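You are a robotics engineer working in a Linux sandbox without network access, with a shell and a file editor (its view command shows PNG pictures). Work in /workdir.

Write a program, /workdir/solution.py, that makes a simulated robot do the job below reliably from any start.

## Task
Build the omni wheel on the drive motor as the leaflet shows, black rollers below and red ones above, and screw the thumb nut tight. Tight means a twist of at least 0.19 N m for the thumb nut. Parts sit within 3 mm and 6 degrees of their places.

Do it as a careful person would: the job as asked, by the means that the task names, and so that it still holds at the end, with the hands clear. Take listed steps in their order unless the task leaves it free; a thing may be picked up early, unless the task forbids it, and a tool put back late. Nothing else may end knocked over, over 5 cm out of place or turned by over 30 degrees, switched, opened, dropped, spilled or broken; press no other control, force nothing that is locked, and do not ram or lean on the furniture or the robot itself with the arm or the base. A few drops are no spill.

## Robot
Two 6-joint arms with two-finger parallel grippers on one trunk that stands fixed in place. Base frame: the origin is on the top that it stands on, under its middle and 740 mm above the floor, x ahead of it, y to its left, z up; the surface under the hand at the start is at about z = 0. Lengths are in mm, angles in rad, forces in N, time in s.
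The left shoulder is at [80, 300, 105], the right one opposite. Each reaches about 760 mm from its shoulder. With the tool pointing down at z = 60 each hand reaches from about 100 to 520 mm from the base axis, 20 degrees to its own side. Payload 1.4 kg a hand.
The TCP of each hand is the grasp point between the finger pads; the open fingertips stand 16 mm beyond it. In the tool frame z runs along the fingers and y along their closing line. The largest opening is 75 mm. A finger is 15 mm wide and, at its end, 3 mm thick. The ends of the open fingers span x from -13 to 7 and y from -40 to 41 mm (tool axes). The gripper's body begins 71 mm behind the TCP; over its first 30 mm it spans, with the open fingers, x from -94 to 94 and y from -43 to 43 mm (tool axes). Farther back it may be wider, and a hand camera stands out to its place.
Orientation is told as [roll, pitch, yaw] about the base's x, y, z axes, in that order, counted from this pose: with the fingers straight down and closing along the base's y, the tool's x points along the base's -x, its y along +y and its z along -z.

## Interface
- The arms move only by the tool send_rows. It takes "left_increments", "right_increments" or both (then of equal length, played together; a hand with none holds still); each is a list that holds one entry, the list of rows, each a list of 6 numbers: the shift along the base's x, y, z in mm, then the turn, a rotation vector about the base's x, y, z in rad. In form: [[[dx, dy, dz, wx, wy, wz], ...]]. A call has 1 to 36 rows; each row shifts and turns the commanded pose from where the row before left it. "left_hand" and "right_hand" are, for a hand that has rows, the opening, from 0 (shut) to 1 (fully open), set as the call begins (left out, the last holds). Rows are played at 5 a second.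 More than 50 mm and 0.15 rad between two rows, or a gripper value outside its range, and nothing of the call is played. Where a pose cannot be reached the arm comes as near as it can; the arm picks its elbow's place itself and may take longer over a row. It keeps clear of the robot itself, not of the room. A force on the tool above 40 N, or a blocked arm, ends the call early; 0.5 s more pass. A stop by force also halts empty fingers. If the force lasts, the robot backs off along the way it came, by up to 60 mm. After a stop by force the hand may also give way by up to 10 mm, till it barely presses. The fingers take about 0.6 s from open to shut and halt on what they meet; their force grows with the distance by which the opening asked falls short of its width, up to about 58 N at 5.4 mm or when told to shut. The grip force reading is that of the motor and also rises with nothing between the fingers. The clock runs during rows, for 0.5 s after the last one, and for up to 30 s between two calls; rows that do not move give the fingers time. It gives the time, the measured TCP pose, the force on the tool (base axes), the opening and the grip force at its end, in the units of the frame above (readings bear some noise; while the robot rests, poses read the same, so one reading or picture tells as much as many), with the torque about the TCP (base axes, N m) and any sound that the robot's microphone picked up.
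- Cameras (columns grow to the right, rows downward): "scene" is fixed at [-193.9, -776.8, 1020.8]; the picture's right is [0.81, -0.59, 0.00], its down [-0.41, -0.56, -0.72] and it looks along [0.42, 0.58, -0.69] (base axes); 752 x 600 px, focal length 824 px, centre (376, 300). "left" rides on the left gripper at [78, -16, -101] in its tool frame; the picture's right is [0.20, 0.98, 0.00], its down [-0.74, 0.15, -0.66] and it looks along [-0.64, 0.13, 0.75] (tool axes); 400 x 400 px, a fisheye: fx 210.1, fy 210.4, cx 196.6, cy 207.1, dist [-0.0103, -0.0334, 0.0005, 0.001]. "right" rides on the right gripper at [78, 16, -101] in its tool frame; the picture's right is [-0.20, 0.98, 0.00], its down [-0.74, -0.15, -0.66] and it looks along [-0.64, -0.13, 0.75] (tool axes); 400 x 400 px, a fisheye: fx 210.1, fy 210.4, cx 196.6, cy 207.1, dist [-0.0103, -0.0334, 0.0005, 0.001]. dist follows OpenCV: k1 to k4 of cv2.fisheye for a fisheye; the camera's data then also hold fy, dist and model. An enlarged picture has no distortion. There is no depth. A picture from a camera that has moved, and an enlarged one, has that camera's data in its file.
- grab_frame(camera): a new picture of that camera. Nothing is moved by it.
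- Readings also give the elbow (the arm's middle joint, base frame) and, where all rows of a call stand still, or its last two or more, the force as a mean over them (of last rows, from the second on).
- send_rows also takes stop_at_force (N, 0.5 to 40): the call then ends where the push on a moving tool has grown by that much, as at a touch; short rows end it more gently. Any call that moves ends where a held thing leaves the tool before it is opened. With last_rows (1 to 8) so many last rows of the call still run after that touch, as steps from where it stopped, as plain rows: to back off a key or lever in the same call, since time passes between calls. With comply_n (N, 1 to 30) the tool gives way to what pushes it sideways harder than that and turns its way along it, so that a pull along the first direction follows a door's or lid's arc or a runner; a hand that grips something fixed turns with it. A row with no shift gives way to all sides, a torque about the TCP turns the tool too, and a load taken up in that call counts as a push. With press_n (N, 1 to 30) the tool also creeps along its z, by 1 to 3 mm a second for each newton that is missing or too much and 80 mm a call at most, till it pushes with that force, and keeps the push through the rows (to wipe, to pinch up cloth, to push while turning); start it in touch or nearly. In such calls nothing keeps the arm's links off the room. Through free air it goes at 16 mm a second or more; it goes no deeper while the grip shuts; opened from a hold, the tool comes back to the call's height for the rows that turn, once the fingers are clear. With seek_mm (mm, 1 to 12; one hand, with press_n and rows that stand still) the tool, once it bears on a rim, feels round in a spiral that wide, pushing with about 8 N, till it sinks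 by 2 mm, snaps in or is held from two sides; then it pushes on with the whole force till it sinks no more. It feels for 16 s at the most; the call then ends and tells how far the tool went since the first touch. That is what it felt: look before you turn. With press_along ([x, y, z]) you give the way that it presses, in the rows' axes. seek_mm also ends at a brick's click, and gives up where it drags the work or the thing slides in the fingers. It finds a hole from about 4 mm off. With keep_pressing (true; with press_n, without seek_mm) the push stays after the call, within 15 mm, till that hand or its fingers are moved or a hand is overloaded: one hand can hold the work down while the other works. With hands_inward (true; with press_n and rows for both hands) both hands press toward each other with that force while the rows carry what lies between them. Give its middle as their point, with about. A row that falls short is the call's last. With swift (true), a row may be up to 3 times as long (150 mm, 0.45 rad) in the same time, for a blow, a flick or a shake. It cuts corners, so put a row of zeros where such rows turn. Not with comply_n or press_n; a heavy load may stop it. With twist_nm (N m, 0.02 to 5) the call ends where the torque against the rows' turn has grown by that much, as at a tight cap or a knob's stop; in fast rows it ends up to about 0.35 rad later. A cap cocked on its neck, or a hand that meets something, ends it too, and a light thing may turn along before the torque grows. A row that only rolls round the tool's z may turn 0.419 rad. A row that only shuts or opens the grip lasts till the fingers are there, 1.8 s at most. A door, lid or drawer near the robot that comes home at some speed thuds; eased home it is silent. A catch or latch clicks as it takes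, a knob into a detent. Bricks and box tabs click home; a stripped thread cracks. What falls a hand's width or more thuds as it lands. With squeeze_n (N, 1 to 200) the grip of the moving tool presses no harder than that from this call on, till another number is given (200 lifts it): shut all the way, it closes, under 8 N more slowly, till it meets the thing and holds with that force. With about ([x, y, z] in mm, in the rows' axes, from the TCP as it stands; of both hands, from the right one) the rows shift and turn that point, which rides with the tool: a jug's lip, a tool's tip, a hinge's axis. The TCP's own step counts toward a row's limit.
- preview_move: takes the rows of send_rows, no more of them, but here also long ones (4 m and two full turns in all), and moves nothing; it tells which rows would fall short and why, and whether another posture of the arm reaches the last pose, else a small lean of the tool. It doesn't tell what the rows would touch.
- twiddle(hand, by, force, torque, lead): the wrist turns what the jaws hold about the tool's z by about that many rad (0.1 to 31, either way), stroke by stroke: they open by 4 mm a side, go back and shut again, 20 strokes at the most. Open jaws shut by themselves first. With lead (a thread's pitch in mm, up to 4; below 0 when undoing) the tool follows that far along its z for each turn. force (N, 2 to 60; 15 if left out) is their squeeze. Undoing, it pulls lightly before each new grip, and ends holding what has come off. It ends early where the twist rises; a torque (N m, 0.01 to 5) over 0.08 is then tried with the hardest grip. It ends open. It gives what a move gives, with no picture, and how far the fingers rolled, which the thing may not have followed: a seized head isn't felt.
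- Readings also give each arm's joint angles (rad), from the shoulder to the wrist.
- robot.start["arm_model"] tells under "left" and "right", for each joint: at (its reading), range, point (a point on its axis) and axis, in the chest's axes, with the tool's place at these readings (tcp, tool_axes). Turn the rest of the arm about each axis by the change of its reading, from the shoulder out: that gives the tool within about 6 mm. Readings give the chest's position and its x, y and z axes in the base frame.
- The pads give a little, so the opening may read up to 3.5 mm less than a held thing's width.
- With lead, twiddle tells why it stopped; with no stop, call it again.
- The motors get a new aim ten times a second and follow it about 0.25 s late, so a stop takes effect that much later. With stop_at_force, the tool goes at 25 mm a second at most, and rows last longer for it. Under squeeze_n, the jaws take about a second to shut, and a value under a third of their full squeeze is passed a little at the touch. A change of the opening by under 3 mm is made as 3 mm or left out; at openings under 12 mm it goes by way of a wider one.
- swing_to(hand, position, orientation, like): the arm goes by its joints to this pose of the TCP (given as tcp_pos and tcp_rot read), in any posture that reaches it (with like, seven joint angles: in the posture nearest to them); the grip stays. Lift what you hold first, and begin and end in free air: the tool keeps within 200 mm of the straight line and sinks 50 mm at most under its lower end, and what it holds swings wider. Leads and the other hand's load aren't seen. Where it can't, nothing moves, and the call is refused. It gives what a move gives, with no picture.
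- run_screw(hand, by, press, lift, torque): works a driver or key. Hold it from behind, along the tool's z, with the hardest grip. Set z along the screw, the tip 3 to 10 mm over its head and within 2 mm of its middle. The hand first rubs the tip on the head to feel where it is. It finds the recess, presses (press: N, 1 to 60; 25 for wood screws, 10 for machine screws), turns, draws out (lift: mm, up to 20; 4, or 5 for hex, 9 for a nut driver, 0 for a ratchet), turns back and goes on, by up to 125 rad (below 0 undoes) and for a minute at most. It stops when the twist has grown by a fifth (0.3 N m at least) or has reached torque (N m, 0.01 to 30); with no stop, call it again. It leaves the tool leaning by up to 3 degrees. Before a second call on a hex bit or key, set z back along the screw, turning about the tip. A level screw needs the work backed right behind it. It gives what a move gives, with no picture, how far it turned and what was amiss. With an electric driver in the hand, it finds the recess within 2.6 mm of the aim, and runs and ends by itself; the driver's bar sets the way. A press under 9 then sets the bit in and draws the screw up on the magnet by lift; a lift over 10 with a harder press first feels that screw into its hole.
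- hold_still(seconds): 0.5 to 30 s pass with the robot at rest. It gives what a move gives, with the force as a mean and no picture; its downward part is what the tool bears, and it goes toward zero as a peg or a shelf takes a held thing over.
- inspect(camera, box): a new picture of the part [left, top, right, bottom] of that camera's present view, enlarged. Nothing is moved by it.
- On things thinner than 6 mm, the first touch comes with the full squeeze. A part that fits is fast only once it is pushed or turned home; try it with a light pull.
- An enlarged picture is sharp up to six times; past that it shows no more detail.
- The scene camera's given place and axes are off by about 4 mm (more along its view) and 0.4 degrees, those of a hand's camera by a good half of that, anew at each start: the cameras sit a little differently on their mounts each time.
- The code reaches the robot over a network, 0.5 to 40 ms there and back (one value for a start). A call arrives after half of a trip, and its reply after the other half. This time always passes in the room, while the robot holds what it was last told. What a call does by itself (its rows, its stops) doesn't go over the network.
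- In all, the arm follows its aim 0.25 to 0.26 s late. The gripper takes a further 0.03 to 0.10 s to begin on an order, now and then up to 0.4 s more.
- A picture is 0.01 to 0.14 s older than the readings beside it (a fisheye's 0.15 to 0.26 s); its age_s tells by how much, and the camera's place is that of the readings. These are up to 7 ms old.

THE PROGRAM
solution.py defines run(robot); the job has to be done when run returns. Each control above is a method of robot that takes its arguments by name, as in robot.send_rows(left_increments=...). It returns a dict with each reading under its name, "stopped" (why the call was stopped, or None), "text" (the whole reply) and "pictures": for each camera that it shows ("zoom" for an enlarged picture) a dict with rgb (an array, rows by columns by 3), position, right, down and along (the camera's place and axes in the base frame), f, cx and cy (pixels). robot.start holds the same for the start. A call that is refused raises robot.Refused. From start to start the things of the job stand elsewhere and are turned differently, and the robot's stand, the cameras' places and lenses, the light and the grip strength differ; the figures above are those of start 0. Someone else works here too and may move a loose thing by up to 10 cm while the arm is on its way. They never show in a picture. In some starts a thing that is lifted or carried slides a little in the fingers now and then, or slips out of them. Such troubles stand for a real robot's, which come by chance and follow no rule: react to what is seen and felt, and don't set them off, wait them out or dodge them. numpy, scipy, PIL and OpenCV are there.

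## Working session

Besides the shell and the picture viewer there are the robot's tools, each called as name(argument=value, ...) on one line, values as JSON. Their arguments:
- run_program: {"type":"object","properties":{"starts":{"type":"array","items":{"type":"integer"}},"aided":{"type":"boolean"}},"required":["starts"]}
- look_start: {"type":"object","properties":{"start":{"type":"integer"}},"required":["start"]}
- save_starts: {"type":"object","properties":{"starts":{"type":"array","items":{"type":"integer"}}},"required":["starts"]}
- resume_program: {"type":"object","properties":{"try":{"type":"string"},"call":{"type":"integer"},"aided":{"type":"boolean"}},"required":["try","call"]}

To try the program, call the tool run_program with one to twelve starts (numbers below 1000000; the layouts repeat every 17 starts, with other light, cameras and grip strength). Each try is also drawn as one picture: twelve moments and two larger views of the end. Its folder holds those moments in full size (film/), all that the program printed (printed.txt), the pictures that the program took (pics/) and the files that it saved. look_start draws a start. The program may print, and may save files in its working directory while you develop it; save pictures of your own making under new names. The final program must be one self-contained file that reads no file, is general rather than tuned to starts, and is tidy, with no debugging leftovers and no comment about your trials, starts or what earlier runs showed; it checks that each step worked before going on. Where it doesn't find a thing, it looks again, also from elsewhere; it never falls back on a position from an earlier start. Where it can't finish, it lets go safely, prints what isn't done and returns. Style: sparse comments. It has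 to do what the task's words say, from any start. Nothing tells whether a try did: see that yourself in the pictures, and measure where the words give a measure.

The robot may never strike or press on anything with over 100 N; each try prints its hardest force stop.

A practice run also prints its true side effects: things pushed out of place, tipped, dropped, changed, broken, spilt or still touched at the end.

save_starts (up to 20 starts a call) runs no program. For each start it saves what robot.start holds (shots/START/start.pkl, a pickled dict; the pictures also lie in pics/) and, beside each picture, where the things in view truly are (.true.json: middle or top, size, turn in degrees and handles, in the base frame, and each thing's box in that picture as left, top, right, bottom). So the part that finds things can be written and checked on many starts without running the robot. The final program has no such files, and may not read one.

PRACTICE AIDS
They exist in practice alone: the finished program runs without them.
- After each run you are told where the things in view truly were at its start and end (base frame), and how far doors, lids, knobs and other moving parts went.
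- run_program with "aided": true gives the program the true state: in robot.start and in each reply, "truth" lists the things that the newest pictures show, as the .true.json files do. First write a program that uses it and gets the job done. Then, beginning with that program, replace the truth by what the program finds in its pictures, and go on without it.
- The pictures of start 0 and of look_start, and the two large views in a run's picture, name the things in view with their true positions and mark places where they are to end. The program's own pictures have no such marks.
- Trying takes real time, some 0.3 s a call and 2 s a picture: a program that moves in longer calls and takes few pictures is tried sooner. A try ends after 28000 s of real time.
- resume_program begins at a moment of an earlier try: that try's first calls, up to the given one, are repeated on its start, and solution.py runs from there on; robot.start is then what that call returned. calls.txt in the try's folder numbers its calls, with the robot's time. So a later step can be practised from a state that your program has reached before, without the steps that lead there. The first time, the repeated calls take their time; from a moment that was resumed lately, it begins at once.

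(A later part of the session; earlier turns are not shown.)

```bash
cd /workdir; sed -n '1245,1720p' runs/030_start180/log.txt | grep -vE "^  mv|^twist" | cut -c1-170
```

```text
  fit [307, 308] motor s 0.64 n 356 d [ 1.1 -0.5 -0.1  0.1  0.1 -0. ]
  fit [307, 308] yellow s 0.79 n 823 d [-0.1 -0.1 -0.2  0.1  0.1 -0.2]
LIES yellow [-0.   0.1 -0.2  0.1 -0.1 -0.2] 0.79 z 119.83 yaw 103.90
ADD nut call 558 t 823.40 cpu 148.41
PLAN nut 4.94 right pitch 45.00 [-5.8  0.  21.8] [  0.   0. 127.]
  fit [309] nut s 0.88 n 103 d [-0.2  0.   0.1 -0.3  0.  -0.9]
  fit [309] nut s 0.88 n 102 d [ 0.1  0.  -0.   0.1 -0.  -0.3]
spot nut 0.88 102 [14.6 -4.8 -1.6 -1.9 -1.6 -2.3]
  fit [310] nut s 0.69 n 144 d [-6.4  0.8  3.6  0.4  0.6 -0.4]
  fit [310] nut s 0.69 n 144 d [ 0.1 -0.  -0.1  0.  -0.1  0.3]
  fit [310] nut s 0.69 n 144 d [-0.1  0.   0.  -0.   0.   0.1]
  fit [310] nut s 0.69 n 144 d [-0.  0.  0.  0. -0. -0.]
pick 0 [ 10.5  -3.7 -27.3  -1.2  -1.8  -0.6]
  fit [311] nut s 0.68 n 144 d [-0.8  0.2  0.   0.2  0.8 -0.1]
  fit [311] nut s 0.70 n 144 d [-0.   0.   0.   0.1  0.1  2.8]
  fit [311] nut s 0.71 n 150 d [ 0.3 -0.1 -0.1  0.1 -0.1 -0.1]
  fit [311] nut s 0.71 n 150 d [ 0. -0. -0.  0. -0. -0.]
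pick 1 [ -1.7  -0.6 -21.3   0.4   1.1  -0.1]
  fit [312] nut s 0.82 n 142 d [-0.1  1.4 -0.2 -0.2 -0.2  0.3]
pick 2 [-0.4  1.   2.  -0.3 -0.4  0.1]
  fit [313] nut s 0.80 n 144 d [-0.  -0.3 -0.  -0.   0.1  0.2]
pick 3 [-0.6 -1.7 -2.9 -1.   0.1 -0.4]
  fit [314] nut s 0.81 n 144 d [-0.3  0.3 -0.   0.  -0.  -0.2]
pick 4 [ 2.   0.5 -0.7 -0.2 -0.7 -0.7]
  fit [315] nut s 0.81 n 144 d [-0.   0.5  0.2 -0.  -0.  -0.3]
pick 5 [-0.3 -0.2  0.1 -0.3 -0.3 -0.7]
gap 34.80 21.20
SETBACK stopped in row 7 (right hand): the held thing left the tool; the commanded pose is now the measured one
  fit [317] rack s 0.72 n 484 d [ 0.3  0.2  0.2  0.   0.  -0. ]
  fit [317] rack s 0.72 n 484 d [-0. -0. -0. -0.  0. -0.]
search scene rack rough [ 192.5 -110. ] merit 0.72 484 at [ 198.4 -106.5    3.3] -> [ 198.4 -106.5    0. ] 13.79 0.38
  fit [317] black s 0.18 n 170 d [ 0.1  0.9 -1.2 -0.2  1.  -0.3]
  fit [317] red s 0.10 n 176 d [ 1.  -0.3 -1.  -0.2  0.9 -0.5]
seat -45 -75 black 0.18
  fit [317] black s 0.17 n 178 d [ 0.6  0.7 -1.5 -0.3  0.9 -0.5]
  fit [317] red s 0.11 n 176 d [ 0.5  0.5 -1.2 -0.3  1.4  0.5]
seat -45 -25 black 0.17
  fit [317] black s 0.19 n 177 d [-0.7  0.2  0.6  0.2 -0.7  1. ]
  fit [317] red s 0.11 n 177 d [ 0.5  0.4 -1.2 -0.3  1.3  0.5]
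seat -45 25 black 0.19
  fit [317] black s 0.20 n 179 d [-0.7  0.3  0.6  0.3 -0.9  1.5]
  fit [317] red s 0.12 n 176 d [ 0.6  0.3 -1.2 -0.3  1.4  0.4]
seat -45 75 black 0.20
  fit [317] black s 0.19 n 179 d [ 0.2  0.9 -1.3 -0.3  1.4 -0.5]
  fit [317] red s 0.09 n 177 d [ 0.7  0.4 -1.3 -0.3  1.3  0.3]
seat 45 -75 black 0.19
  fit [317] black s 0.17 n 180 d [ 0.3  0.8 -1.2 -0.2  1.3 -0.3]
  fit [317] red s 0.10 n 177 d [ 0.4  0.5 -1.2 -0.3  1.2  0.5]
seat 45 -25 black 0.17
  fit [317] black s 0.15 n 181 d [-0.3  0.5 -0.1 -0.1  0.3  0.8]
  fit [317] red s 0.10 n 182 d [ 0.7  0.3 -1.2 -0.3  1.4  0.3]
seat 45 25 black 0.15
  fit [317] black s 0.16 n 183 d [ 0.4  0.6 -1.  -0.3  1.1  0.2]
  fit [317] red s 0.11 n 185 d [ 0.6  0.4 -1.2 -0.3  1.3  0.6]
seat 45 75 black 0.16
  fit [318] nut s 0.80 n 152 d [-0.8 -1.  -0.8  0.1  0.1  0.4]
  fit [318] nut s 0.80 n 152 d [-0.1 -0.2 -0.1  0.   0.   0.2]
search scene nut rough [ 522.5 -232.5] merit 0.80 152 at [ 518.2 -239.1   -4.1] -> [ 518.2 -239.1    0. ] 2.12 0.34
doubts {'white': 0.0, 'black': 0.0, 'blue': 0.0, 'red': 0.0, 'yellow': 0.0, 'nut': -0.22, 'motor': 0.0, 'rack': 0.28}
SURVEY 2s motor [487.8  49.3] 103.61 ('leaflet', array([ 430., -395.,    0.]), 178) ('rack', array([ 198., -107.,    0.]), 14) ('nut', array([ 518., -239.,    0.]), 2)
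ADD nut call 580 t 774.80 cpu 152.40
PLAN nut 6.84 right pitch 45.00 [-5.8  0.  21.8] [  0.   0. 127.]
  fit [319] nut s 0.09 n 127 d [-1.8  3.4  1.2  2.1 -0.1 -0.5]
  fit [319] nut s 0.12 n 125 d [-0.4  0.6  0.9  1.7  1.6  0.4]
  fit [319] nut s 0.84 n 123 d [-4.4 14.6  9.9 -0.  -0.6  0.8]
  fit [319] nut s 0.85 n 126 d [-0.1  0.2  0.2  0.3 -0.4 -0.3]
  fit [319] nut s 0.26 n 116 d [ 1.4  0.4 -0.9  1.9 -0.4  0.5]
  fit [319] nut s 0.35 n 114 d [ 4.4 -0.3 -2.6  1.6  0.9  0. ]
  fit [319] nut s 0.85 n 118 d [ 0.4 -0.6 -0.4 -0.4  0.  -0.3]
  fit [319] nut s 0.85 n 116 d [ 0.  -0.1 -0.1 -0.1  0.1 -0.5]
spot nut 0.85 116 [47.2 27.5 -8.3 -1.7  1.2  0.4]
SETBACK the nut lies elsewhere
ADD nut call 585 t 869.70 cpu 155.47
PLAN nut 7.31 right pitch 50.00 [-5.9  0.  21.1] [  0.   0. 127.]
  fit [320] nut s 0.87 n 115 d [-0.  -0.1 -0.1 -0.2  0.4  1.2]
  fit [320] nut s 0.87 n 114 d [ 0.  -0.  -0.   0.  -0.   0.3]
spot nut 0.87 114 [ 3.1 -3.6 -5.9 -2.4  0.4  4. ]
  fit [321] nut s 0.55 n 150 d [-2.8  5.3  3.2  0.9  0.8 -0.3]
  fit [321] nut s 0.55 n 152 d [ 0.  -0.  -0.  -0.  -0.  -0.9]
  fit [321] nut s 0.54 n 152 d [-0.1  0.2  0.1  0.   0.  -1.2]
  fit [321] nut s 0.55 n 150 d [-0.   0.   0.  -0.1 -0.  -0.6]
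pick 0 [  2.2   2.5 -38.4  -1.8   1.    0.1]
  fit [322] nut s 0.54 n 136 d [1.5 0.4 0.2 0.2 0.  0. ]
  fit [322] nut s 0.54 n 135 d [-0.1 -0.  -0.  -0.  -0.1 -2.3]
  fit [322] nut s 0.53 n 135 d [-0.1  0.1  0.   0.  -0.1 -1.4]
  fit [322] nut s 0.53 n 135 d [-0.   0.1  0.   0.   0.  -0.1]
pick 1 [  0.2   0.7 -22.3   0.    0.5  -0. ]
  fit [323] nut s 0.55 n 98 d [ 0.2 -1.3 -0.9  2.2  1.3 -0.1]
  fit [323] nut s 0.69 n 100 d [-0.2  0.6  0.1  0.2 -0.1 -1.1]
  fit [323] nut s 0.67 n 102 d [-0.   0.   0.   0.  -0.   0.1]
  fit [323] nut s 0.69 n 102 d [ 0.   0.   0.  -0.   0.  -0.1]
pick 2 [ 4.4 -4.2 -0.2  2.   0.6  0.1]
  fit [324] nut s 0.70 n 95 d [-0.8 -0.4  0.  -0.2  0.1  0.1]
  fit [324] nut s 0.70 n 97 d [-0.2  0.2  0.  -0.2  0.2 -3.8]
  fit [324] nut s 0.69 n 96 d [ 0.  0.  0.  0. -0.  0.]
  fit [324] nut s 0.69 n 96 d [ 0.1 -0.2 -0.  -0.   0.  -0.1]
pick 3 [-0.4 -1.7 -3.7  3.6  1.5 -0.2]
  fit [325] nut s 0.63 n 95 d [ 0.8 -0.6 -0.3  0.8  0.3 -0. ]
  fit [325] nut s 0.60 n 96 d [-0.   0.  -0.   0.  -0.   0.3]
  fit [325] nut s 0.60 n 96 d [ 0.  -0.  -0.  -0.   0.   0.2]
  fit [325] nut s 0.61 n 96 d [ 0.9 -0.1 -0.1  0.  -0.4  0.1]
pick 4 [0.6 1.8 0.3 1.7 0.5 0.2]
  fit [326] nut s 0.63 n 96 d [ 0.   0.  -0.2 -0.  -0.  -0.2]
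  fit [326] nut s 0.61 n 98 d [-0.1  0.5  0.   0.2 -0.   0.9]
  fit [326] nut s 0.61 n 97 d [-0.1  0.3  0.   0.1 -0.1 -1.3]
  fit [326] nut s 0.62 n 97 d [-0.   0.1  0.  -0.  -0.1 -0.1]
pick 5 [0.6 1.3 0.2 1.6 0.5 0.2]
gap 34.80 21.10
  fit [327] nut s 0.38 n 143 d [-0.4 -1.1  0.   0.6 -0.5 -0.2]
  fit [327] nut s 0.65 n 81 d [-0.   0.1  0.   0.2  0.   1.8]
  fit [327] nut s 0.65 n 81 d [ 0.  -0.2 -0.  -0.   0.   0.6]
  fit [327] nut s 0.42 n 135 d [ 0.5 -0.4 -0.1  0.1 -0.4 -0. ]
held [-0.3  2.2  0.8 -0.1 -1.9 -0.2] 34.80
  fit [328] motor s 0.66 n 255 d [-0.1  0.6 -0.1  0.3  0.1  0.2]
  fit [328] motor s 0.65 n 254 d [-0.1 -0.2  0.  -0.1  0.   0.1]
spot motor 0.65 254 [ 1.4  6.6  5.   1.7 -2.1  0.3]
  fit [329, 330] nut s 0.44 n 275 d [-1.6 -0.2  0.3 -0.4 -0.3 -0. ]
  fit [329] nut s 0.62 n 88 d [-0.  -0.1  0.   0.   0.1 -0.6]
  fit [329] nut s 0.62 n 88 d [ 0.   0.1 -0.  -0.  -0.   0.3]
  fit [329, 330] nut s 0.43 n 274 d [-0.   0.8  0.  -0.4  0.3 -0. ]
  fit [329, 330] motor s 0.66 n 208 d [-0.  -0.8  0.2 -0.5 -0.3 -0.1]
  fit [329, 330] yellow s 0.80 n 406 d [-0.1  0.2 -0.2 -0.   0.1  0.1]
line 8 above 28.06 miss [-4.5  5. ] turn [ 2.1 -1.3  0.1]
  fit [331, 332] nut s 0.48 n 274 d [-0.4 -0.8 -0.2  0.1  0.3  0.1]
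  fit [331] nut s 0.65 n 87 d [ 0.   0.  -0.  -0.   0.   0.2]
  fit [331] nut s 0.65 n 87 d [ 0.  -0.  -0.  -0.  -0.   0.1]
  fit [331, 332] nut s 0.46 n 284 d [-0.3 -2.2  0.6 -1.8  0.2 -0.2]
  fit [331, 332] motor s 0.68 n 306 d [ 0.4 -1.4  0.6 -0.1 -0.2 -0.2]
  fit [331, 332] yellow s 0.78 n 426 d [-0.1 -0.2  0.  -0.1  0.1 -0.1]
line 8 above 4.20 miss [1.8 0.9] turn [-0.2 -0.1 -0. ]
  fit [333, 334] nut s 0.39 n 274 d [-0.2 -2.  -0.  -0.7  0.  -0. ]
  fit [333] nut s 0.64 n 89 d [-0.2 -0.   0.   0.   0.2 -1.1]
  fit [333] nut s 0.64 n 93 d [ 0.   0.1  0.   0.2  0.1 -2.7]
  fit [333, 334] nut s 0.44 n 270 d [ 0.3 -0.1  0.1 -0.6 -0.2 -0.1]
  fit [333, 334] motor s 0.69 n 288 d [-0.6  0.9 -0.2  0.  -0.2  0. ]
  fit [333, 334] yellow s 0.79 n 408 d [-0.1 -0.2 -0.  -0.   0.2 -0. ]
line 8 above 6.67 miss [0. 1.] turn [0.1 0.5 0. ]
  fit [335, 336] nut s 0.40 n 272 d [-0.1 -0.6  0.3 -0.3  0.6  0.3]
  fit [335] nut s 0.61 n 88 d [ 0.1  0.2  0.   0.  -0.1 -0.8]
  fit [335] nut s 0.61 n 88 d [ 0.  -0.   0.   0.   0.  -0.4]
  fit [335, 336] nut s 0.42 n 271 d [-0.2  0.4  0.1 -0.6  0.8  0. ]
SETBACK the nut is out of sight
  fit [338] rack s 0.73 n 481 d [-0. -0. -0.  0.  0. -0.]
  fit [338] rack s 0.73 n 481 d [ 0.  0.  0. -0.  0.  0.]
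search scene rack rough [ 192.5 -110. ] merit 0.73 481 at [ 198.5 -106.5    3.3] -> [ 198.5 -106.5    0. ] 13.81 0.37
  fit [338] black s 0.18 n 172 d [-0.4  0.8 -0.4  0.2 -0.6  0.4]
  fit [338] red s 0.10 n 176 d [ 1.  -0.3 -1.  -0.2  1.  -0.5]
seat -45 -75 black 0.18
  fit [338] black s 0.18 n 179 d [ 0.6  0.6 -1.5 -0.3  1.  -0.6]
  fit [338] red s 0.11 n 175 d [ 0.6  0.5 -1.3 -0.3  1.4  0.5]
seat -45 -25 black 0.18
  fit [338] black s 0.18 n 178 d [-0.7  0.2  0.7  0.1 -0.4  1. ]
  fit [338] red s 0.11 n 176 d [ 0.5  0.4 -1.2 -0.3  1.3  0.5]
seat -45 25 black 0.18
  fit [338] black s 0.20 n 179 d [-0.7  0.3  0.7  0.2 -0.6  1.5]
  fit [338] red s 0.12 n 177 d [ 0.6  0.4 -1.2 -0.4  1.5  0.5]
seat -45 75 black 0.20
  fit [338] black s 0.16 n 179 d [-0.3  0.8 -0.6  0.1 -0.3  0.4]
  fit [338] red s 0.10 n 180 d [ 0.6  0.5 -1.3 -0.4  1.5  0.4]
seat 45 -75 black 0.16
  fit [338] black s 0.15 n 180 d [ 0.2  0.8 -1.2 -0.3  1.1 -0. ]
  fit [338] red s 0.09 n 177 d [ 0.7  0.2 -1.1 -0.3  1.2  0.1]
seat 45 -25 black 0.15
  fit [338] black s 0.18 n 177 d [-0.6  0.2  0.5  0.3 -1.   0.5]
  fit [338] red s 0.09 n 182 d [ 0.8  0.2 -1.3 -0.3  1.4  0.1]
seat 45 25 black 0.18
  fit [338] black s 0.19 n 184 d [ 0.6  0.6 -1.4 -0.3  0.9  0. ]
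  fit [338] red s 0.11 n 185 d [ 0.6  0.5 -1.2 -0.3  1.3  0.5]
seat 45 75 black 0.19
doubts {'white': 0.0, 'black': 0.0, 'blue': 0.0, 'red': 0.0, 'yellow': 0.0, 'nut': 0.0, 'motor': 0.0, 'rack': 0.27}
SURVEY 2s motor [485.2  52.7] 103.96 ('leaflet', array([ 430., -395.,    0.]), 178) ('rack', array([ 198., -107.,    0.]), 14)
ADD nut call 620 t 774.80 cpu 171.45
PLAN nut 4.45 left pitch 35.00 [-5.5  0.  22.8] [  0.   0. 127.]
  fit [340] nut s 0.83 n 122 d [ 0.4 -0.1 -0.3 -0.4 -0.3  1.1]
  fit [340] nut s 0.84 n 121 d [ 0.  -0.  -0.  -0.1  0.   0.1]
spot nut 0.84 121 [-0.6 -8.4 -0.7 -1.6 -3.4  2.8]
  fit [341] nut s 0.59 n 141 d [-3.6  0.6  2.7 -0.1  1.8  0.5]
  fit [341] nut s 0.60 n 141 d [ 0.  -0.  -0.  -0.1 -0.   0.8]
  fit [341] nut s 0.60 n 141 d [-0.   0.   0.   0.   0.1  0. ]
  fit [341] nut s 0.60 n 141 d [-0.1  0.   0.   0.1  0.1 -0.4]
pick 0 [ -3.5  -8.1 -29.8  -2.1  -2.4   0. ]
  fit [342] nut s 0.53 n 144 d [-0.3 -0.2 -0.7 -0.2 -0.  -0.1]
  fit [342] nut s 0.52 n 144 d [-0.2  0.   0.1 -0.   0.1  0.1]
  fit [342] nut s 0.52 n 144 d [-0.   0.   0.  -0.   0.   0.5]
  fit [342] nut s 0.54 n 144 d [ 0.1  0.   0.   0.1 -0.1 -0.1]
pick 1 [ -1.6  -0.5 -20.6  -0.3  -0.2  -0.4]
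  fit [343] nut s 0.54 n 144 d [-0.3  0.7  0.2 -0.   0.3  0.3]
  fit [343] nut s 0.55 n 150 d [ 0.1 -0.  -0.   0.1  0.   0.2]
  fit [343] nut s 0.56 n 150 d [-0.1  0.   0.1 -0.  -0.   0.4]
  fit [343] nut s 0.55 n 150 d [ 0.1 -0.  -0.   0.   0.  -0. ]
pick 2 [ 0.7 -4.   1.  -1.1  0.1 -0.2]
  fit [344] nut s 0.54 n 144 d [-0.   0.3 -0.2 -0.  -0.   0. ]
  fit [344] nut s 0.54 n 144 d [ 0.  -0.  -0.   0.  -0.  -0.4]
  fit [344] nut s 0.54 n 144 d [-0.2 -0.   0.1  0.   0.   0.6]
  fit [344] nut s 0.54 n 144 d [-0.1  0.   0.   0.   0.  -0.1]
pick 3 [-1.4  2.2 -0.3  0.6  0.4 -0.5]
  fit [345] nut s 0.53 n 144 d [-0.2 -0.4  0.1  0.   0.  -0. ]
  fit [345] nut s 0.53 n 146 d [-0.1 -0.   0.  -0.   0.   0.1]
  fit [345] nut s 0.53 n 146 d [ 0.   0.  -0.   0.  -0.  -0.4]
  fit [345] nut s 0.52 n 145 d [ 0.2  0.  -0.1 -0.  -0.   0. ]
pick 4 [-0.8  2.1 -0.3  0.7  0.3 -0.5]
  fit [346] nut s 0.55 n 144 d [-0.4 -0.2  0.1  0.  -0.  -0. ]
  fit [346] nut s 0.53 n 146 d [ 0.3  0.  -0.1 -0.  -0.   0.2]
  fit [346] nut s 0.53 n 146 d [ 0.   0.  -0.  -0.   0.   0.1]
  fit [346] nut s 0.54 n 146 d [-0.3 -0.   0.1  0.   0.1 -0. ]
pick 5 [-0.7  1.8 -0.1  0.6  0.2 -0.4]
  fit [347] nut s 0.55 n 144 d [-0.1  0.3 -0.4 -0.   0.  -0. ]
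  fit [347] nut s 0.53 n 144 d [ 0.2 -0.  -0.1 -0.  -0.   0.6]
  fit [347] nut s 0.54 n 144 d [-0.1  0.   0.  -0.   0.   0.2]
  fit [347] nut s 0.53 n 146 d [ 0.3 -0.  -0.1 -0.  -0.   0.1]
pick 6 [-0.   1.1  0.1  0.3  0.1 -0.4]
gap 34.80 20.80
  fit [348] nut s 0.47 n 183 d [-1.8 -1.1  0.7  0.3  0.9 -0.5]
  fit [348] nut s 0.50 n 136 d [ 0.4 -0.3 -0.2 -0.4  0.1 -0.1]
  fit [348] nut s 0.51 n 135 d [ 0.  -0.  -0.  -0.  -0.  -0.1]
  fit [348] nut s 0.48 n 181 d [-2.   0.   0.9  0.1  1.4 -0.6]
held [ 1.3  0.1 -0.9 -0.3 -1.2  0.3] 34.80
  fit [349] motor s 0.65 n 273 d [-0.3 -0.3  0.4  0.   0.3 -0. ]
  fit [349] motor s 0.65 n 274 d [ 0.1 -0.  -0.   0.  -0.  -0.1]
  fit [349] motor s 0.67 n 271 d [-0.9 -0.7  0.9 -0.3  0.5  0.1]
  fit [349] motor s 0.65 n 273 d [ 0.1 -0.  -0.   0.  -0.1 -0.1]
  fit [349] motor s 0.66 n 274 d [-0.1 -0.3  0.2  0.1  0.  -0.2]
  fit [349] motor s 0.65 n 274 d [-0.1 -0.   0.   0.   0.  -0. ]
  fit [349] motor s 0.67 n 276 d [ 0.7 -0.7  0.4 -1.  -0.9 -3.3]
  fit [349] motor s 0.66 n 277 d [-0.3  0.1  0.1 -0.   0.3  0.3]
  fit [349] motor s 0.14 n 235 d [-1.3 -0.   1.3 -1.3 -0.3 -1.9]
  fit [349] motor s 0.17 n 245 d [-0.2 -1.8  0.6 -4.2 -0.6 -3.1]
spot motor 0.65 274 [  5.1 -10.5   4.6  -0.6  -2.   -0.7]
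  fit [350, 351] nut s 0.27 n 236 d [-0.6  0.1 -0.5  0.5 -0.7 -0.2]
  fit [350] nut s 0.54 n 134 d [ 0.3  0.1 -0.1 -0.2  0.   1.6]
  fit [350] nut s 0.54 n 134 d [-0.3 -0.2  0.1  0.1  0.  -1.6]
  fit [350, 351] nut s 0.56 n 277 d [-1.2 -0.3  0.6 -0.2  1.1  0. ]
  fit [350, 351] motor s 0.68 n 260 d [-0.5  0.1  0.5 -0.1  0.2  0.1]
  fit [350, 351] yellow s 0.82 n 465 d [-0.2 -0.1  0.1 -0.1  0.1  0. ]
line 8 above 31.06 miss [ -0.9 -10. ] turn [ 0.1 -1.1  0. ]
  fit [352, 353] nut s 0.51 n 354 d [-0.1 -0.1  0.4 -0.2  0.1  0.5]
  fit [352] nut s 0.53 n 139 d [ 0.3  0.2 -0.1  0.2  0.  -0.8]
  fit [352] nut s 0.52 n 137 d [ 0.1  0.1 -0.   0.  -0.  -0.2]
  fit [352, 353] nut s 0.53 n 347 d [ 1.1  0.6 -0.3  0.8 -0.1 -0.1]
  fit [352, 353] motor s 0.67 n 380 d [-0.2  0.9  0.2  0.1 -0.4  0. ]
  fit [352, 353] yellow s 0.81 n 489 d [-0.2 -0.1  0.  -0.   0.2  0. ]
line 8 above 4.69 miss [2.2 0.8] turn [ 0.5 -0.4  0. ]
  fit [354, 355] nut s 0.53 n 354 d [-0.6 -0.1 -0.   0.   0.   0.5]
  fit [354] nut s 0.52 n 136 d [-0.1  0.   0.  -0.1 -0.   1.6]
  fit [354] nut s 0.53 n 135 d [ 0.3  0.1 -0.1 -0.  -0.2 -0.2]
  fit [354, 355] nut s 0.54 n 349 d [ 1.   0.6 -0.3  0.9 -0.  -0.8]
  fit [354, 355] motor s 0.66 n 386 d [-0.4 -0.4 -0.1  0.1 -0.1 -0. ]
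  fit [354, 355] yellow s 0.81 n 493 d [-0.2 -0.2  0.1 -0.1  0.1 -0. ]
line 8 above 4.17 miss [-0.1  0.6] turn [0.3 0.2 0. ]
  fit [356, 357] nut s 0.55 n 353 d [-0.1 -0.2  0.1 -0.3  0.1  0.1]
  fit [356] nut s 0.52 n 135 d [-0.4 -0.2  0.1  0.1  0.1 -2.3]
  fit [356] nut s 0.51 n 135 d [-0.2  0.   0.1  0.1  0.2  0.4]
  fit [356, 357] nut s 0.54 n 355 d [-0.7 -0.2  0.4 -0.   0.7 -0.1]
  fit [356, 357] motor s 0.64 n 367 d [ 0.5  0.9 -0.3  0.1 -0.2 -0. ]
  fit [356, 357] yellow s 0.80 n 463 d [-0.3 -0.1  0.1 -0.2  0.2  0.1]
nut left -0.57
  fit [358, 359] motor s 0.53 n 404 d [ 0.6 -1.9 -0.5 -0.1  0.2  0.1]
  fit [358, 359] motor s 0.52 n 414 d [-5.1  0.   0.1  0.   0.1 -0.2]
  fit [358, 359] motor s 0.53 n 399 d [ 0.  -5.   0.  -0.1  0.   0. ]
  fit [358, 359] motor s 0.54 n 406 d [-0.1  0.1 -4.7 -0.1  0.1 -0. ]
  fit [358, 359] motor s 0.53 n 407 d [ 5.  -0.  -0.1  0.1  0.  -0. ]
  fit [358, 359] motor s 0.53 n 406 d [ 0.   5.  -0.1  0.1 -0.  -0. ]
  fit [358, 359] motor s 0.52 n 406 d [-0. -0.  5. -0.  0. -0.]
  fit [358, 359] motor s 0.52 n 415 d [-5.  -0.  -0.1  0.1  0.  -0.2]
  fit [358, 359] motor s 0.53 n 405 d [ 0.1 -5.1 -0.2  0.  -0.1  0. ]
  fit [358, 359] motor s 0.52 n 408 d [ 0.  -0.1 -5.1  0.  -0.  -0. ]
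  fit [358, 359] motor s 0.53 n 407 d [ 5.1 -0.1 -0.2  0.1 -0.1 -0. ]
  fit [358, 359] motor s 0.53 n 406 d [ 0.2  4.9 -0.3  0.1 -0.1  0.1]
  fit [358, 359] motor s 0.53 n 407 d [ 0.2 -0.1  4.7  0.1 -0.1  0. ]
  fit [358, 359] nut s 0.33 n 303 d [-2.1  0.9 -1.6  1.9  4.  -0.6]
  fit [359] nut s 0.43 n 143 d [-0.3 -0.1  0.1 -0.4  0.4 -5.7]
  fit [359] nut s 0.43 n 142 d [  0.5  -0.3  -0.3  -0.8  -0.  -10. ]
LIES nut [ 2.1  3.1 -0.8  4.2 -3.1 -0. ] 0.43 z 135.21 yaw 103.34
SWEEP left 95.00 35.00
  fit [360] motor s 0.64 n 254 d [ 0.1 -0.1 -0.1  0.   0.  -0.1]
  fit [360] motor s 0.65 n 265 d [ 0.  -0.1  0.  -0.1 -0.1  0. ]
spot motor 0.65 265 [ 0.5 -2.7  2.8 -0.6 -1.1 -0.1]
  fit [361, 362] motor s 0.54 n 381 d [-0.7  1.5  0.8  0.3 -0.4  0.2]
  fit [361, 362] motor s 0.54 n 376 d [-5. -0. -0. -0. -0.  0.]
  fit [361, 362] motor s 0.50 n 374 d [ 0.  -5.  -0.2 -0.1  0.4  0.1]
  fit [361, 362] motor s 0.54 n 375 d [-0.  -0.  -5.   0.1 -0.   0.1]
  fit [361, 362] motor s 0.53 n 381 d [ 5.  0.  0. -0.  0.  0.]
  fit [361, 362] motor s 0.54 n 382 d [-0.   4.9 -0.  -0.  -0.   0. ]
  fit [361, 362] motor s 0.52 n 375 d [ 0.  -0.1  4.7 -0.   0.4  0. ]
  fit [361, 362] motor s 0.54 n 385 d [-5.   0.   0.   0.   0.   0.1]
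  fit [361, 362] motor s 0.52 n 379 d [ 0.  -5.  -0.  -0.1  0.2  0. ]
  fit [361, 362] motor s 0.54 n 385 d [-0.   0.1 -4.9  0.1  0.1  0. ]
  fit [361, 362] motor s 0.55 n 379 d [5.  0.1 0.  0.  0.  0.1]
  fit [361, 362] motor s 0.54 n 384 d [-0.  5.  0.  0.  0. -0.]
  fit [361, 362] motor s 0.51 n 376 d [ 0.   0.   4.8 -0.   0.4  0. ]
  fit [361, 362] nut s 0.26 n 287 d [-0.3 -0.  -1.7  0.1 -0.1 -0. ]
  fit [362] nut s 0.46 n 141 d [-0.7  1.6  0.9  0.9  0.4  3. ]
  fit [362] nut s 0.45 n 140 d [-1.7  5.8  3.3  3.1  1.8 -0.4]
LIES nut [  5.1   1.2  -1.7   3.7 -11.9   0. ] 0.45 z 134.34 yaw 103.37
  fit [363] motor s 0.63 n 269 d [-0.   0.   0.1  0.1 -0.1 -0.3]
  fit [363] motor s 0.64 n 265 d [-0.3  0.   0.  -0.   0.3 -0.2]
  fit [363] motor s 0.63 n 270 d [ 0.2  0.  -0.3  0.2  0.  -0.2]
  fit [363] motor s 0.64 n 267 d [-0.1 -0.   0.   0.   0.1 -0.1]
  fit [363] motor s 0.62 n 268 d [-0.1  0.1  0.2  0.2 -0.1  0.3]
  fit [363] motor s 0.62 n 266 d [-0. -0.  0.  0.  0. -0.]
  fit [363] motor s 0.63 n 270 d [-0.1  0.1  0.   0.1 -0.  -0.1]
  fit [363] motor s 0.62 n 268 d [-0.3  0.   0.2 -0.1  0.2 -0.1]
  fit [363] motor s 0.15 n 289 d [-1.6  0.7 -0.3  0.7  0.3  3.2]
  fit [363] motor s 0.15 n 274 d [-3.6 -1.  -1.1 -0.3 -0.8  0.9]
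spot motor 0.64 265 [ 3.8 -1.9  5.  -0.9 -1.7  0.4]
  fit [364, 365] motor s 0.52 n 421 d [-0.6  0.4  0.   0.   0.2 -0. ]
  fit [364, 365] motor s 0.52 n 418 d [-5.   0.1  0.  -0.   0.  -0. ]
  fit [364, 365] motor s 0.52 n 421 d [-0.  -4.9  0.  -0.   0.1 -0. ]
  fit [364, 365] motor s 0.52 n 421 d [-0.   0.1 -4.9 -0.   0.   0. ]
  fit [364, 365] motor s 0.52 n 426 d [ 5.   0.   0.  -0.   0.  -0.1]
  fit [364, 365] motor s 0.52 n 423 d [-0.  5.  0. -0.  0. -0.]
  fit [364, 365] motor s 0.51 n 430 d [ 0.   0.   5.  -0.1 -0.  -0. ]
  fit [364, 365] motor s 0.52 n 424 d [-5.   0.  -0.   0.   0.   0.1]
  fit [364, 365] motor s 0.51 n 425 d [ 0.  -5.  -0.   0.  -0.   0.1]
  fit [364, 365] motor s 0.34 n 421 d [-0.3  0.1 -4.2 -0.1  0.   0.1]
  fit [364, 365] motor s 0.51 n 425 d [ 4.9 -0.   0.   0.   0.  -0. ]
  fit [364, 365] motor s 0.52 n 423 d [-0.   5.  -0.   0.   0.   0.1]
  fit [364, 365] motor s 0.52 n 422 d [0.  0.  5.  0.  0.  0.1]
  fit [364, 365] nut s 0.26 n 287 d [-0.  -0.1  0.1  0.2  0.1  0. ]
  fit [365] nut s 0.38 n 139 d [-0.3  0.3  0.3  0.2 -0.2 -0.6]
  fit [365] nut s 0.38 n 136 d [-0.4  0.4  0.2  0.6  0.3  1.4]
LIES nut [ 0.  -0.7 -1.1  1.4 -2.9  0. ] 0.38 z 133.23 yaw 103.53
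SETBACK the nut is not to be seen on the wheel
  fit [367] rack s 0.76 n 458 d [ 0.8  0.6  0.5  0.   0.  -0. ]
  fit [367] rack s 0.76 n 458 d [ 0.  0.  0.  0.  0. -0.]
search scene rack rough [ 192.5 -110. ] merit 0.76 458 at [ 198.4 -106.6    3.3] -> [ 198.4 -106.6    0. ] 13.81 0.37
  fit [367] black s 0.18 n 171 d [ 0.   1.  -1.2 -0.2  1.  -0.2]
  fit [367] red s 0.10 n 176 d [ 0.9 -0.1 -1.1 -0.3  1.1 -0.2]
seat -45 -75 black 0.18
  fit [367] black s 0.15 n 176 d [ 0.2  0.7 -1.  -0.4  1.6  0.1]
  fit [367] red s 0.11 n 175 d [ 0.6  0.5 -1.3 -0.4  1.4  0.5]
seat -45 -25 black 0.15
  fit [367] black s 0.18 n 178 d [-0.6  0.3  0.5  0.1 -0.6  0.9]
  fit [367] red s 0.11 n 176 d [ 0.5  0.4 -1.2 -0.3  1.3  0.5]
seat -45 25 black 0.18
  fit [367] black s 0.20 n 179 d [-0.7  0.3  0.7  0.2 -0.8  1.5]
  fit [367] red s 0.11 n 176 d [ 0.6  0.3 -1.2 -0.4  1.4  0.4]
seat -45 75 black 0.20
  fit [367] black s 0.17 n 178 d [ 0.2  0.9 -1.2 -0.3  1.3 -0.5]
  fit [367] red s 0.10 n 179 d [ 0.7  0.4 -1.3 -0.3  1.4  0.3]
seat 45 -75 black 0.17
  fit [367] black s 0.16 n 183 d [-0.5  0.5  0.1  0.1 -0.8  0.3]
  fit [367] red s 0.09 n 177 d [ 1.  -0.2 -1.  -0.2  0.9 -0.4]
seat 45 -25 black 0.16
  fit [367] black s 0.18 n 178 d [-0.6  0.2  0.6  0.2 -0.9  0.6]
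  fit [367] red s 0.10 n 183 d [ 0.6  0.5 -1.2 -0.3  1.4  0.4]
seat 45 25 black 0.18
  fit [367] black s 0.19 n 185 d [ 0.6  0.6 -1.3 -0.3  1.   0.1]
  fit [367] red s 0.11 n 185 d [ 0.6  0.4 -1.2 -0.3  1.3  0.6]
seat 45 75 black 0.19
doubts {'white': 0.0, 'black': 0.0, 'blue': 0.0, 'red': 0.0, 'yellow': 0.0, 'nut': 0.0, 'motor': 0.0, 'rack': 0.24}
SURVEY 1s motor [485.4  41.6] 103.53 ('leaflet', array([ 430., -395.,    0.]), 178) ('rack', array([ 198., -107.,    0.]), 14)
SWEEP left 90.00 35.00
  fit [368] motor s 0.62 n 260 d [-0.1  0.2  0.4 -0.2 -0.1  0.1]
  fit [368] motor s 0.63 n 262 d [ 0.1 -0.  -0.   0.  -0.1 -0. ]
  fit [368] motor s 0.62 n 262 d [-0.2  0.3  0.6 -0.1 -0.1  0. ]
  fit [368] motor s 0.63 n 262 d [ 0.  -0.1 -0.  -0.  -0.1 -0.1]
  fit [368] motor s 0.64 n 255 d [-0.1 -0.   0.4 -0.4 -0.3 -0.1]
  fit [368] motor s 0.63 n 252 d [-0.  -0.1 -0.1 -0.1  0.  -0.1]
  fit [368] motor s 0.63 n 260 d [ 0.1 -0.2  0.1 -0.2 -0.2  0.1]
  fit [368] motor s 0.62 n 262 d [ 0.  -0.1  0.  -0.  -0.  -0. ]
  fit [368] motor s 0.16 n 218 d [ 0.7 -1.6 -2.3 -0.5 -0.6  0.4]
  fit [368] motor s 0.17 n 236 d [-0.7  0.9  1.1  0.2  0.7  1.8]
spot motor 0.63 262 [ 1.9  0.6  3.  -0.6 -1.1 -0.3]
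  fit [369, 370] motor s 0.57 n 387 d [-1.3 -0.9  0.5  0.2 -0.3  0.1]
  fit [369, 370] motor s 0.57 n 380 d [-5.  -0.1 -0.  -0.  -0.  -0. ]
  fit [369, 370] motor s 0.56 n 387 d [-0.  -5.1 -0.  -0.  -0.  -0. ]
  fit [369, 370] motor s 0.56 n 379 d [-0.1 -0.  -5.  -0.  -0.  -0. ]
  fit [369, 370] motor s 0.57 n 388 d [ 4.9 -0.  -0.  -0.   0.  -0. ]
  fit [369, 370] motor s 0.56 n 378 d [-0.   5.  -0.  -0.  -0.1  0. ]
  fit [369, 370] motor s 0.56 n 374 d [-0.1 -0.1  4.7 -0.   0.4 -0.1]
  fit [369, 370] motor s 0.57 n 384 d [-5.  0.  0.  0. -0.  0.]
  fit [369, 370] motor s 0.56 n 385 d [-0. -5.  0.  0.  0. -0.]
  fit [369, 370] motor s 0.57 n 395 d [-0.1  0.  -5.   0.  -0.  -0. ]
  fit [369, 370] motor s 0.57 n 392 d [ 4.9  0.   0.   0.   0.  -0. ]
  fit [369, 370] motor s 0.57 n 382 d [-0.  5.  0. -0.  0.  0.]
  fit [369, 370] motor s 0.57 n 383 d [-0.1 -0.   5.   0.  -0.  -0. ]
  fit [369, 370] nut s 0.26 n 287 d [-0.2 -0.1 -0.1  0.1 -0.2  0. ]
  fit [370] nut s 0.51 n 140 d [-1.7  5.4  3.   3.2  1.1  1.3]
  fit [370] nut s 0.50 n 136 d [ 0.1 -0.  -0.  -0.1 -0.1  0.1]
LIES nut [  5.5   1.3  -0.2   4.4 -12.8   0. ] 0.50 z 134.14 yaw 103.31
  fit [371] motor s 0.63 n 263 d [-0.1  0.2  0.4 -0.1 -0.   0. ]
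  fit [371] motor s 0.64 n 269 d [ 0.3  0.  -0.1  0.1 -0.1  0.2]
  fit [371] motor s 0.64 n 271 d [-0.1 -0.1 -0.1  0.   0.1 -0.2]
  fit [371] motor s 0.64 n 261 d [-0.  -0.   0.   0.   0.  -0.1]
  fit [371] motor s 0.64 n 262 d [-0.3  0.   0.1  0.   0.3 -0.2]
  fit [371] motor s 0.63 n 270 d [-0.1 -0.1  0.1  0.   0.  -0.1]
  fit [371] motor s 0.63 n 262 d [ 0.   0.1  0.1 -0.1  0.1  0.1]
  fit [371] motor s 0.64 n 265 d [-0.1  0.   0.   0.   0.  -0.1]
spot motor 0.64 269 [ 3.6 -2.7  5.1 -1.  -1.7  0.5]
  fit [372, 373] motor s 0.52 n 427 d [-0.3  0.1 -0.2 -0.   0.2 -0.1]
  fit [372, 373] motor s 0.52 n 430 d [-5.  0. -0.  0.  0. -0.]
  fit [372, 373] motor s 0.52 n 427 d [-0. -5.  0.  0.  0.  0.]
  fit [372, 373] motor s 0.28 n 417 d [-1.2  0.5 -2.3 -0.2 -0.9  0.2]
  fit [372, 373] motor s 0.52 n 420 d [ 5.  0.  0. -0. -0. -0.]
  fit [372, 373] motor s 0.51 n 419 d [ 0.  5. -0. -0. -0. -0.]
  fit [372, 373] motor s 0.52 n 425 d [ 0.1 -0.1  4.9 -0.  -0.1  0.1]
  fit [372, 373] motor s 0.52 n 430 d [-5.  0.  0. -0.  0. -0.]
  fit [372, 373] motor s 0.52 n 425 d [-0.1 -5.   0.   0.  -0.   0.1]
  fit [372, 373] motor s 0.22 n 422 d [-1.2  0.7 -0.7 -0.6 -2.3  0.3]
  fit [372, 373] motor s 0.52 n 426 d [ 4.9 -0.   0.  -0.  -0.   0. ]
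  fit [372, 373] motor s 0.52 n 423 d [-0.  5. -0. -0. -0. -0.]
  fit [372, 373] motor s 0.51 n 429 d [ 0.  -0.1  4.9 -0.  -0.1  0.1]
  fit [372, 373] nut s 0.26 n 287 d [-0.1 -0.1  0.3  0.3  0.1  0. ]
  fit [373] nut s 0.46 n 121 d [-0.4  0.2 -0.  -0.7  1.5 -3.8]
  fit [373] nut s 0.50 n 134 d [-5.1  1.3  2.1  0.4  1.5 -0.4]
LIES nut [ 2.9  3.3 -6.4  8.  -9.6  0. ] 0.50 z 127.71 yaw 103.59
  fit [374] motor s 0.64 n 259 d [-0.3 -0.1 -0.   0.   0.3  0.2]
  fit [374] motor s 0.63 n 261 d [-0.  0.  0. -0.  0.  0.]
  fit [374] motor s 0.63 n 261 d [-0.   0.2 -0.2  0.   0.1  0. ]
  fit [374] motor s 0.62 n 261 d [ 0.1  0.  -0.   0.  -0.1 -0. ]
  fit [374] motor s 0.62 n 261 d [ 0.3  0.1 -0.4  0.  -0.2 -0.1]
  fit [374] motor s 0.63 n 257 d [ 0. -0. -0. -0.  0.  0.]
  fit [374] motor s 0.62 n 259 d [ 0.2  0.  -0.2  0.  -0.1  0.1]
  fit [374] motor s 0.63 n 258 d [ 0.1  0.  -0.1 -0.  -0.   0.1]
  fit [374] motor s 0.13 n 209 d [-0.2  0.4  0.3 -0.2  0.3  1.1]
  fit [374] motor s 0.14 n 217 d [ 1.5  0.5 -1.7  0.  -0.1  2.5]
spot motor 0.63 261 [ 3.3 -0.6  4.9 -0.7 -1.8 -0.4]
  fit [375, 376] motor s 0.57 n 404 d [-0.5  0.   0.3  0.3  0.2 -0. ]
  fit [375, 376] motor s 0.57 n 418 d [-4.9  0.  -0.1 -0.1 -0.1  0. ]
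  fit [375, 376] motor s 0.57 n 407 d [ 0.  -5.  -0.   0.  -0.   0.1]
  fit [375, 376] motor s 0.57 n 409 d [ 0.  -0.  -5.  -0.1 -0.1 -0. ]
  fit [375, 376] motor s 0.57 n 408 d [ 5.  -0.   0.  -0.1 -0.   0. ]
```

View /workdir/runs/030_start180/film.png

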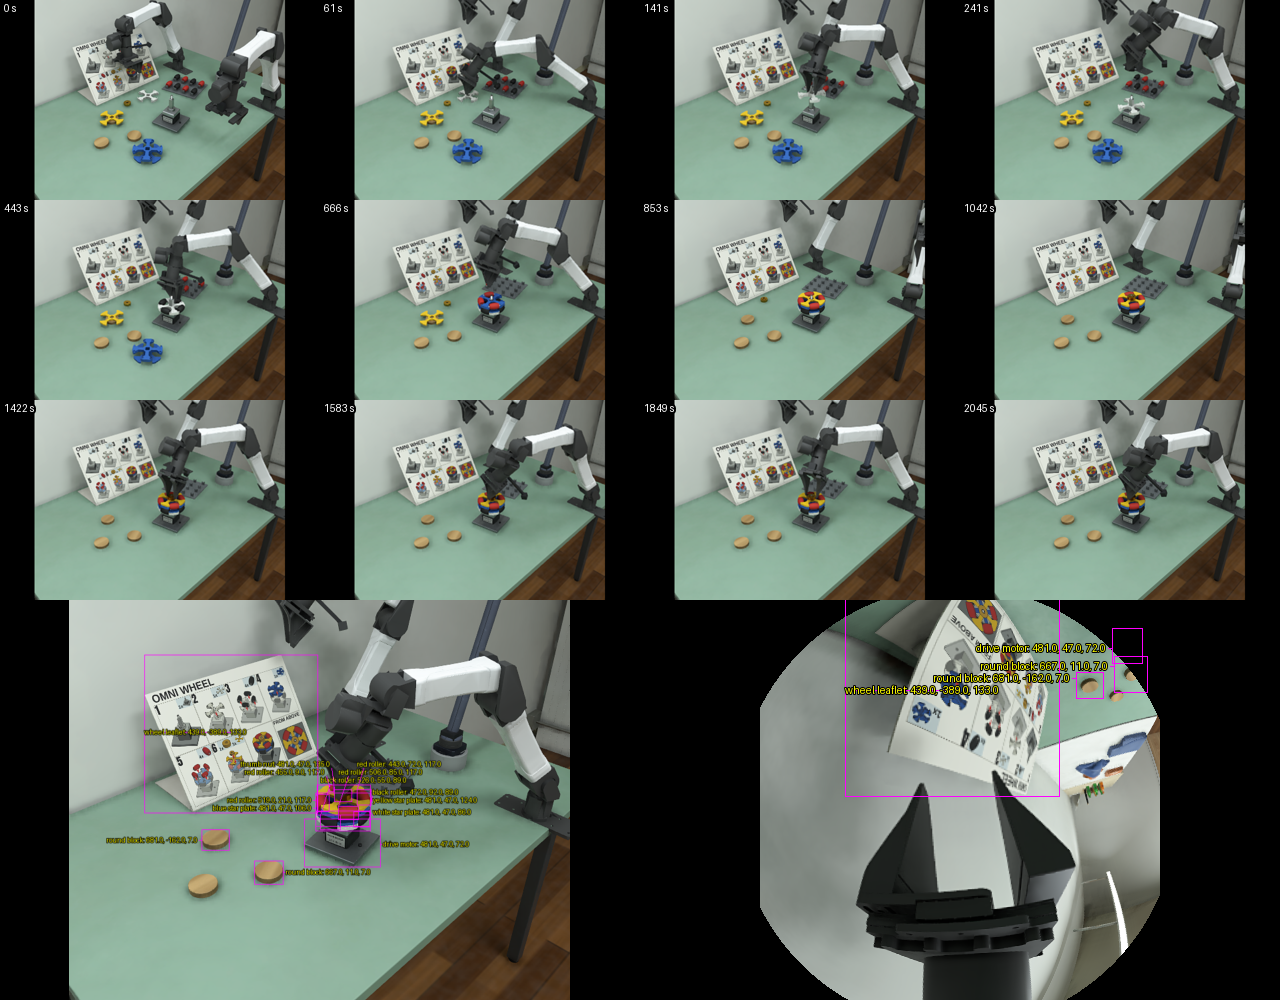

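```bash
cd /workdir; sed -n '1720,2320p' runs/030_start180/log.txt | grep -E "^stroke|^LIES nut|^bend|SETBACK" | cut -c1-120 | head -90; sed -n '1720,2320p' runs/030_start180/log.txt | grep -E "^twist" | awk '{if ($3>0.22) print}' | head -30; cat dev/show.py
```

```text
LIES nut [ 0.3  1.7 -3.6 -0.9  0.2  0. ] 0.78 z 124.07 yaw 103.31
bend [-1.1 -0.9 -1.7  0.2  0.2 -0. ] [ 0.5 -0.5 -0.3 -0.4  0.3  0.3]
LIES nut [ 0.3  0.2 -1.  -0.6  0.2  0. ] 0.55 z 123.11 yaw 103.20
stroke 123.11 0.25 [-0.6 -1.  -6.2  0.3  0.4 -0.2]
LIES nut [ 0.4  0.1 -0.2 -0.5  0.1 -0. ] 0.56 z 122.90 yaw 103.30
stroke 122.90 0.50 [-0.3  0.7 -6.   0.2  1.1  0.4]
LIES nut [ 0.3  0.1 -0.1 -0.6 -0.1  0. ] 0.60 z 122.92 yaw 103.21
stroke 122.92 0.75 [-1.6  0.9 -7.5  0.3  0.8 -0.1]
LIES nut [ 0.1  0.1 -0.1 -0.5 -0.2 -0. ] 0.58 z 122.85 yaw 103.13
stroke 122.85 1.00 [-0.   1.2 -6.   0.5  0.8  0.1]
LIES nut [-0.1  0.  -0.1 -0.5 -0.1 -0. ] 0.59 z 122.81 yaw 103.22
stroke 122.81 1.25 [ 0.8  0.2 -4.7  0.6  0.4  0.2]
LIES nut [ 0.3  0.1  0.2 -0.5  0.1 -0. ] 0.58 z 123.04 yaw 103.43
stroke 123.04 1.50 [ 0.7 -0.4 -4.1  0.7  0.4  0.4]
LIES nut [ 0.4  0.1  0.3 -0.4  0.1  0. ] 0.58 z 123.19 yaw 103.04
stroke 123.19 1.75 [-0.   0.3 -4.5  0.1  0.2 -0.2]
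LIES nut [ 0.1  0.1 -0.1 -0.5  0.  -0. ] 0.59 z 122.98 yaw 103.47
stroke 122.98 2.00 [ 0.   0.4 -3.9  0.3  0.5  0.4]
LIES nut [-0.1 -0.   0.1 -0.3  0.   0. ] 0.59 z 123.14 yaw 103.37
stroke 123.14 2.25 [ 0.7 -1.1 -2.3  0.2  0.3 -0.1]
LIES nut [-0.1 -0.   0.2 -0.3  0.1  0. ] 0.61 z 123.31 yaw 103.72
stroke 123.31 2.50 [-0.  -0.1 -1.5  0.2  0.   0.3]
LIES nut [ 0.   0.1  0.3 -0.4  0.1  0. ] 0.60 z 123.46 yaw 103.74
stroke 123.46 2.75 [ 0.1 -0.3 -2.8  0.1  0.2  0. ]
LIES nut [-0.1 -0.   0.1 -0.4  0.1 -0. ] 0.61 z 123.37 yaw 103.78
stroke 123.37 3.00 [ 0.5 -1.2 -1.2  0.1  0.   0.2]
LIES nut [-0.1 -0.   0.  -0.3  0.1 -0. ] 0.59 z 123.37 yaw 103.53
stroke 123.37 3.25 [ 0.5 -1.2 -1.4  0.   0.  -0.2]
LIES nut [ 0.5  0.1  0.  -0.4  0.2  0. ] 0.61 z 123.41 yaw 103.31
stroke 123.41 3.50 [-0.1  0.4 -5.   0.1  0.5 -0.3]
LIES nut [ 0.4 -0.  -0.  -0.3  0.1 -0. ] 0.55 z 123.35 yaw 103.40
stroke 123.35 3.75 [ 0.3 -0.9 -3.9  0.3  0.5  0.2]
LIES nut [-0.3 -0.   0.  -0.3  0.1  0. ] 0.60 z 123.39 yaw 103.37
stroke 123.39 4.00 [ 0.3  0.1 -4.9  0.2  0.4  0.1]
LIES nut [ 0.5  0.1 -0.1 -0.5  0.2 -0. ] 0.57 z 123.29 yaw 103.61
SETBACK the nut does not go home
from lib import *
import sys,glob
def rundir(a): return sorted(glob.glob(f'{_d}/../runs/*_start{a}' if a.isdigit() else f'{_d}/../runs/{a}'))[-1]
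import lib; _d=os.path.dirname(os.path.abspath(lib.__file__))
def fits(d):
    f=open(d+'/fits.pkl','rb'); out=[]
    while True:
        try: out.append(pickle.load(f))
        except EOFError: return out
SH=dict(SHAPES,FINGER=FINGER,PALM=PALM,LINK=LINK,SHEET=SHEET,FITTINGS=FITTINGS)
def getv(d,n): return mkview(*pickle.load(open(d+'/v%03d.pkl'%n,'rb')))
if __name__=='__main__':
    d=rundir(sys.argv[1]); F=fits(d); ims=[]
    for a in sys.argv[2:]:
        raw=a.endswith('r'); n=int(a.rstrip('r')); v=gam(getv(d,n),.8); im=v.rgb.copy(); last={}
        for ns,parts,T0,prior,bl,reaches,T,sc in F:
            if n in ns and not raw: last[(parts[0][0],tuple((T[:3,3]/25).round()))]=(parts,T,bl)
        for k,(parts,T,bl) in enumerate(last.values()):
            overlay(v,[(SH[s],T@L) for s,L in parts],[(SH[s],L) for s,L in bl],im=im,col=[(255,0,255),(255,120,0),(0,160,0)][k%3])
        cv2.putText(im,str(n),(4,16),0,.55,(255,0,0),2); ims.append(cv2.resize(im,(int(400*im.shape[1]/im.shape[0]),400))[:,:500])
    mont(ims,min(4,len(ims)))
```

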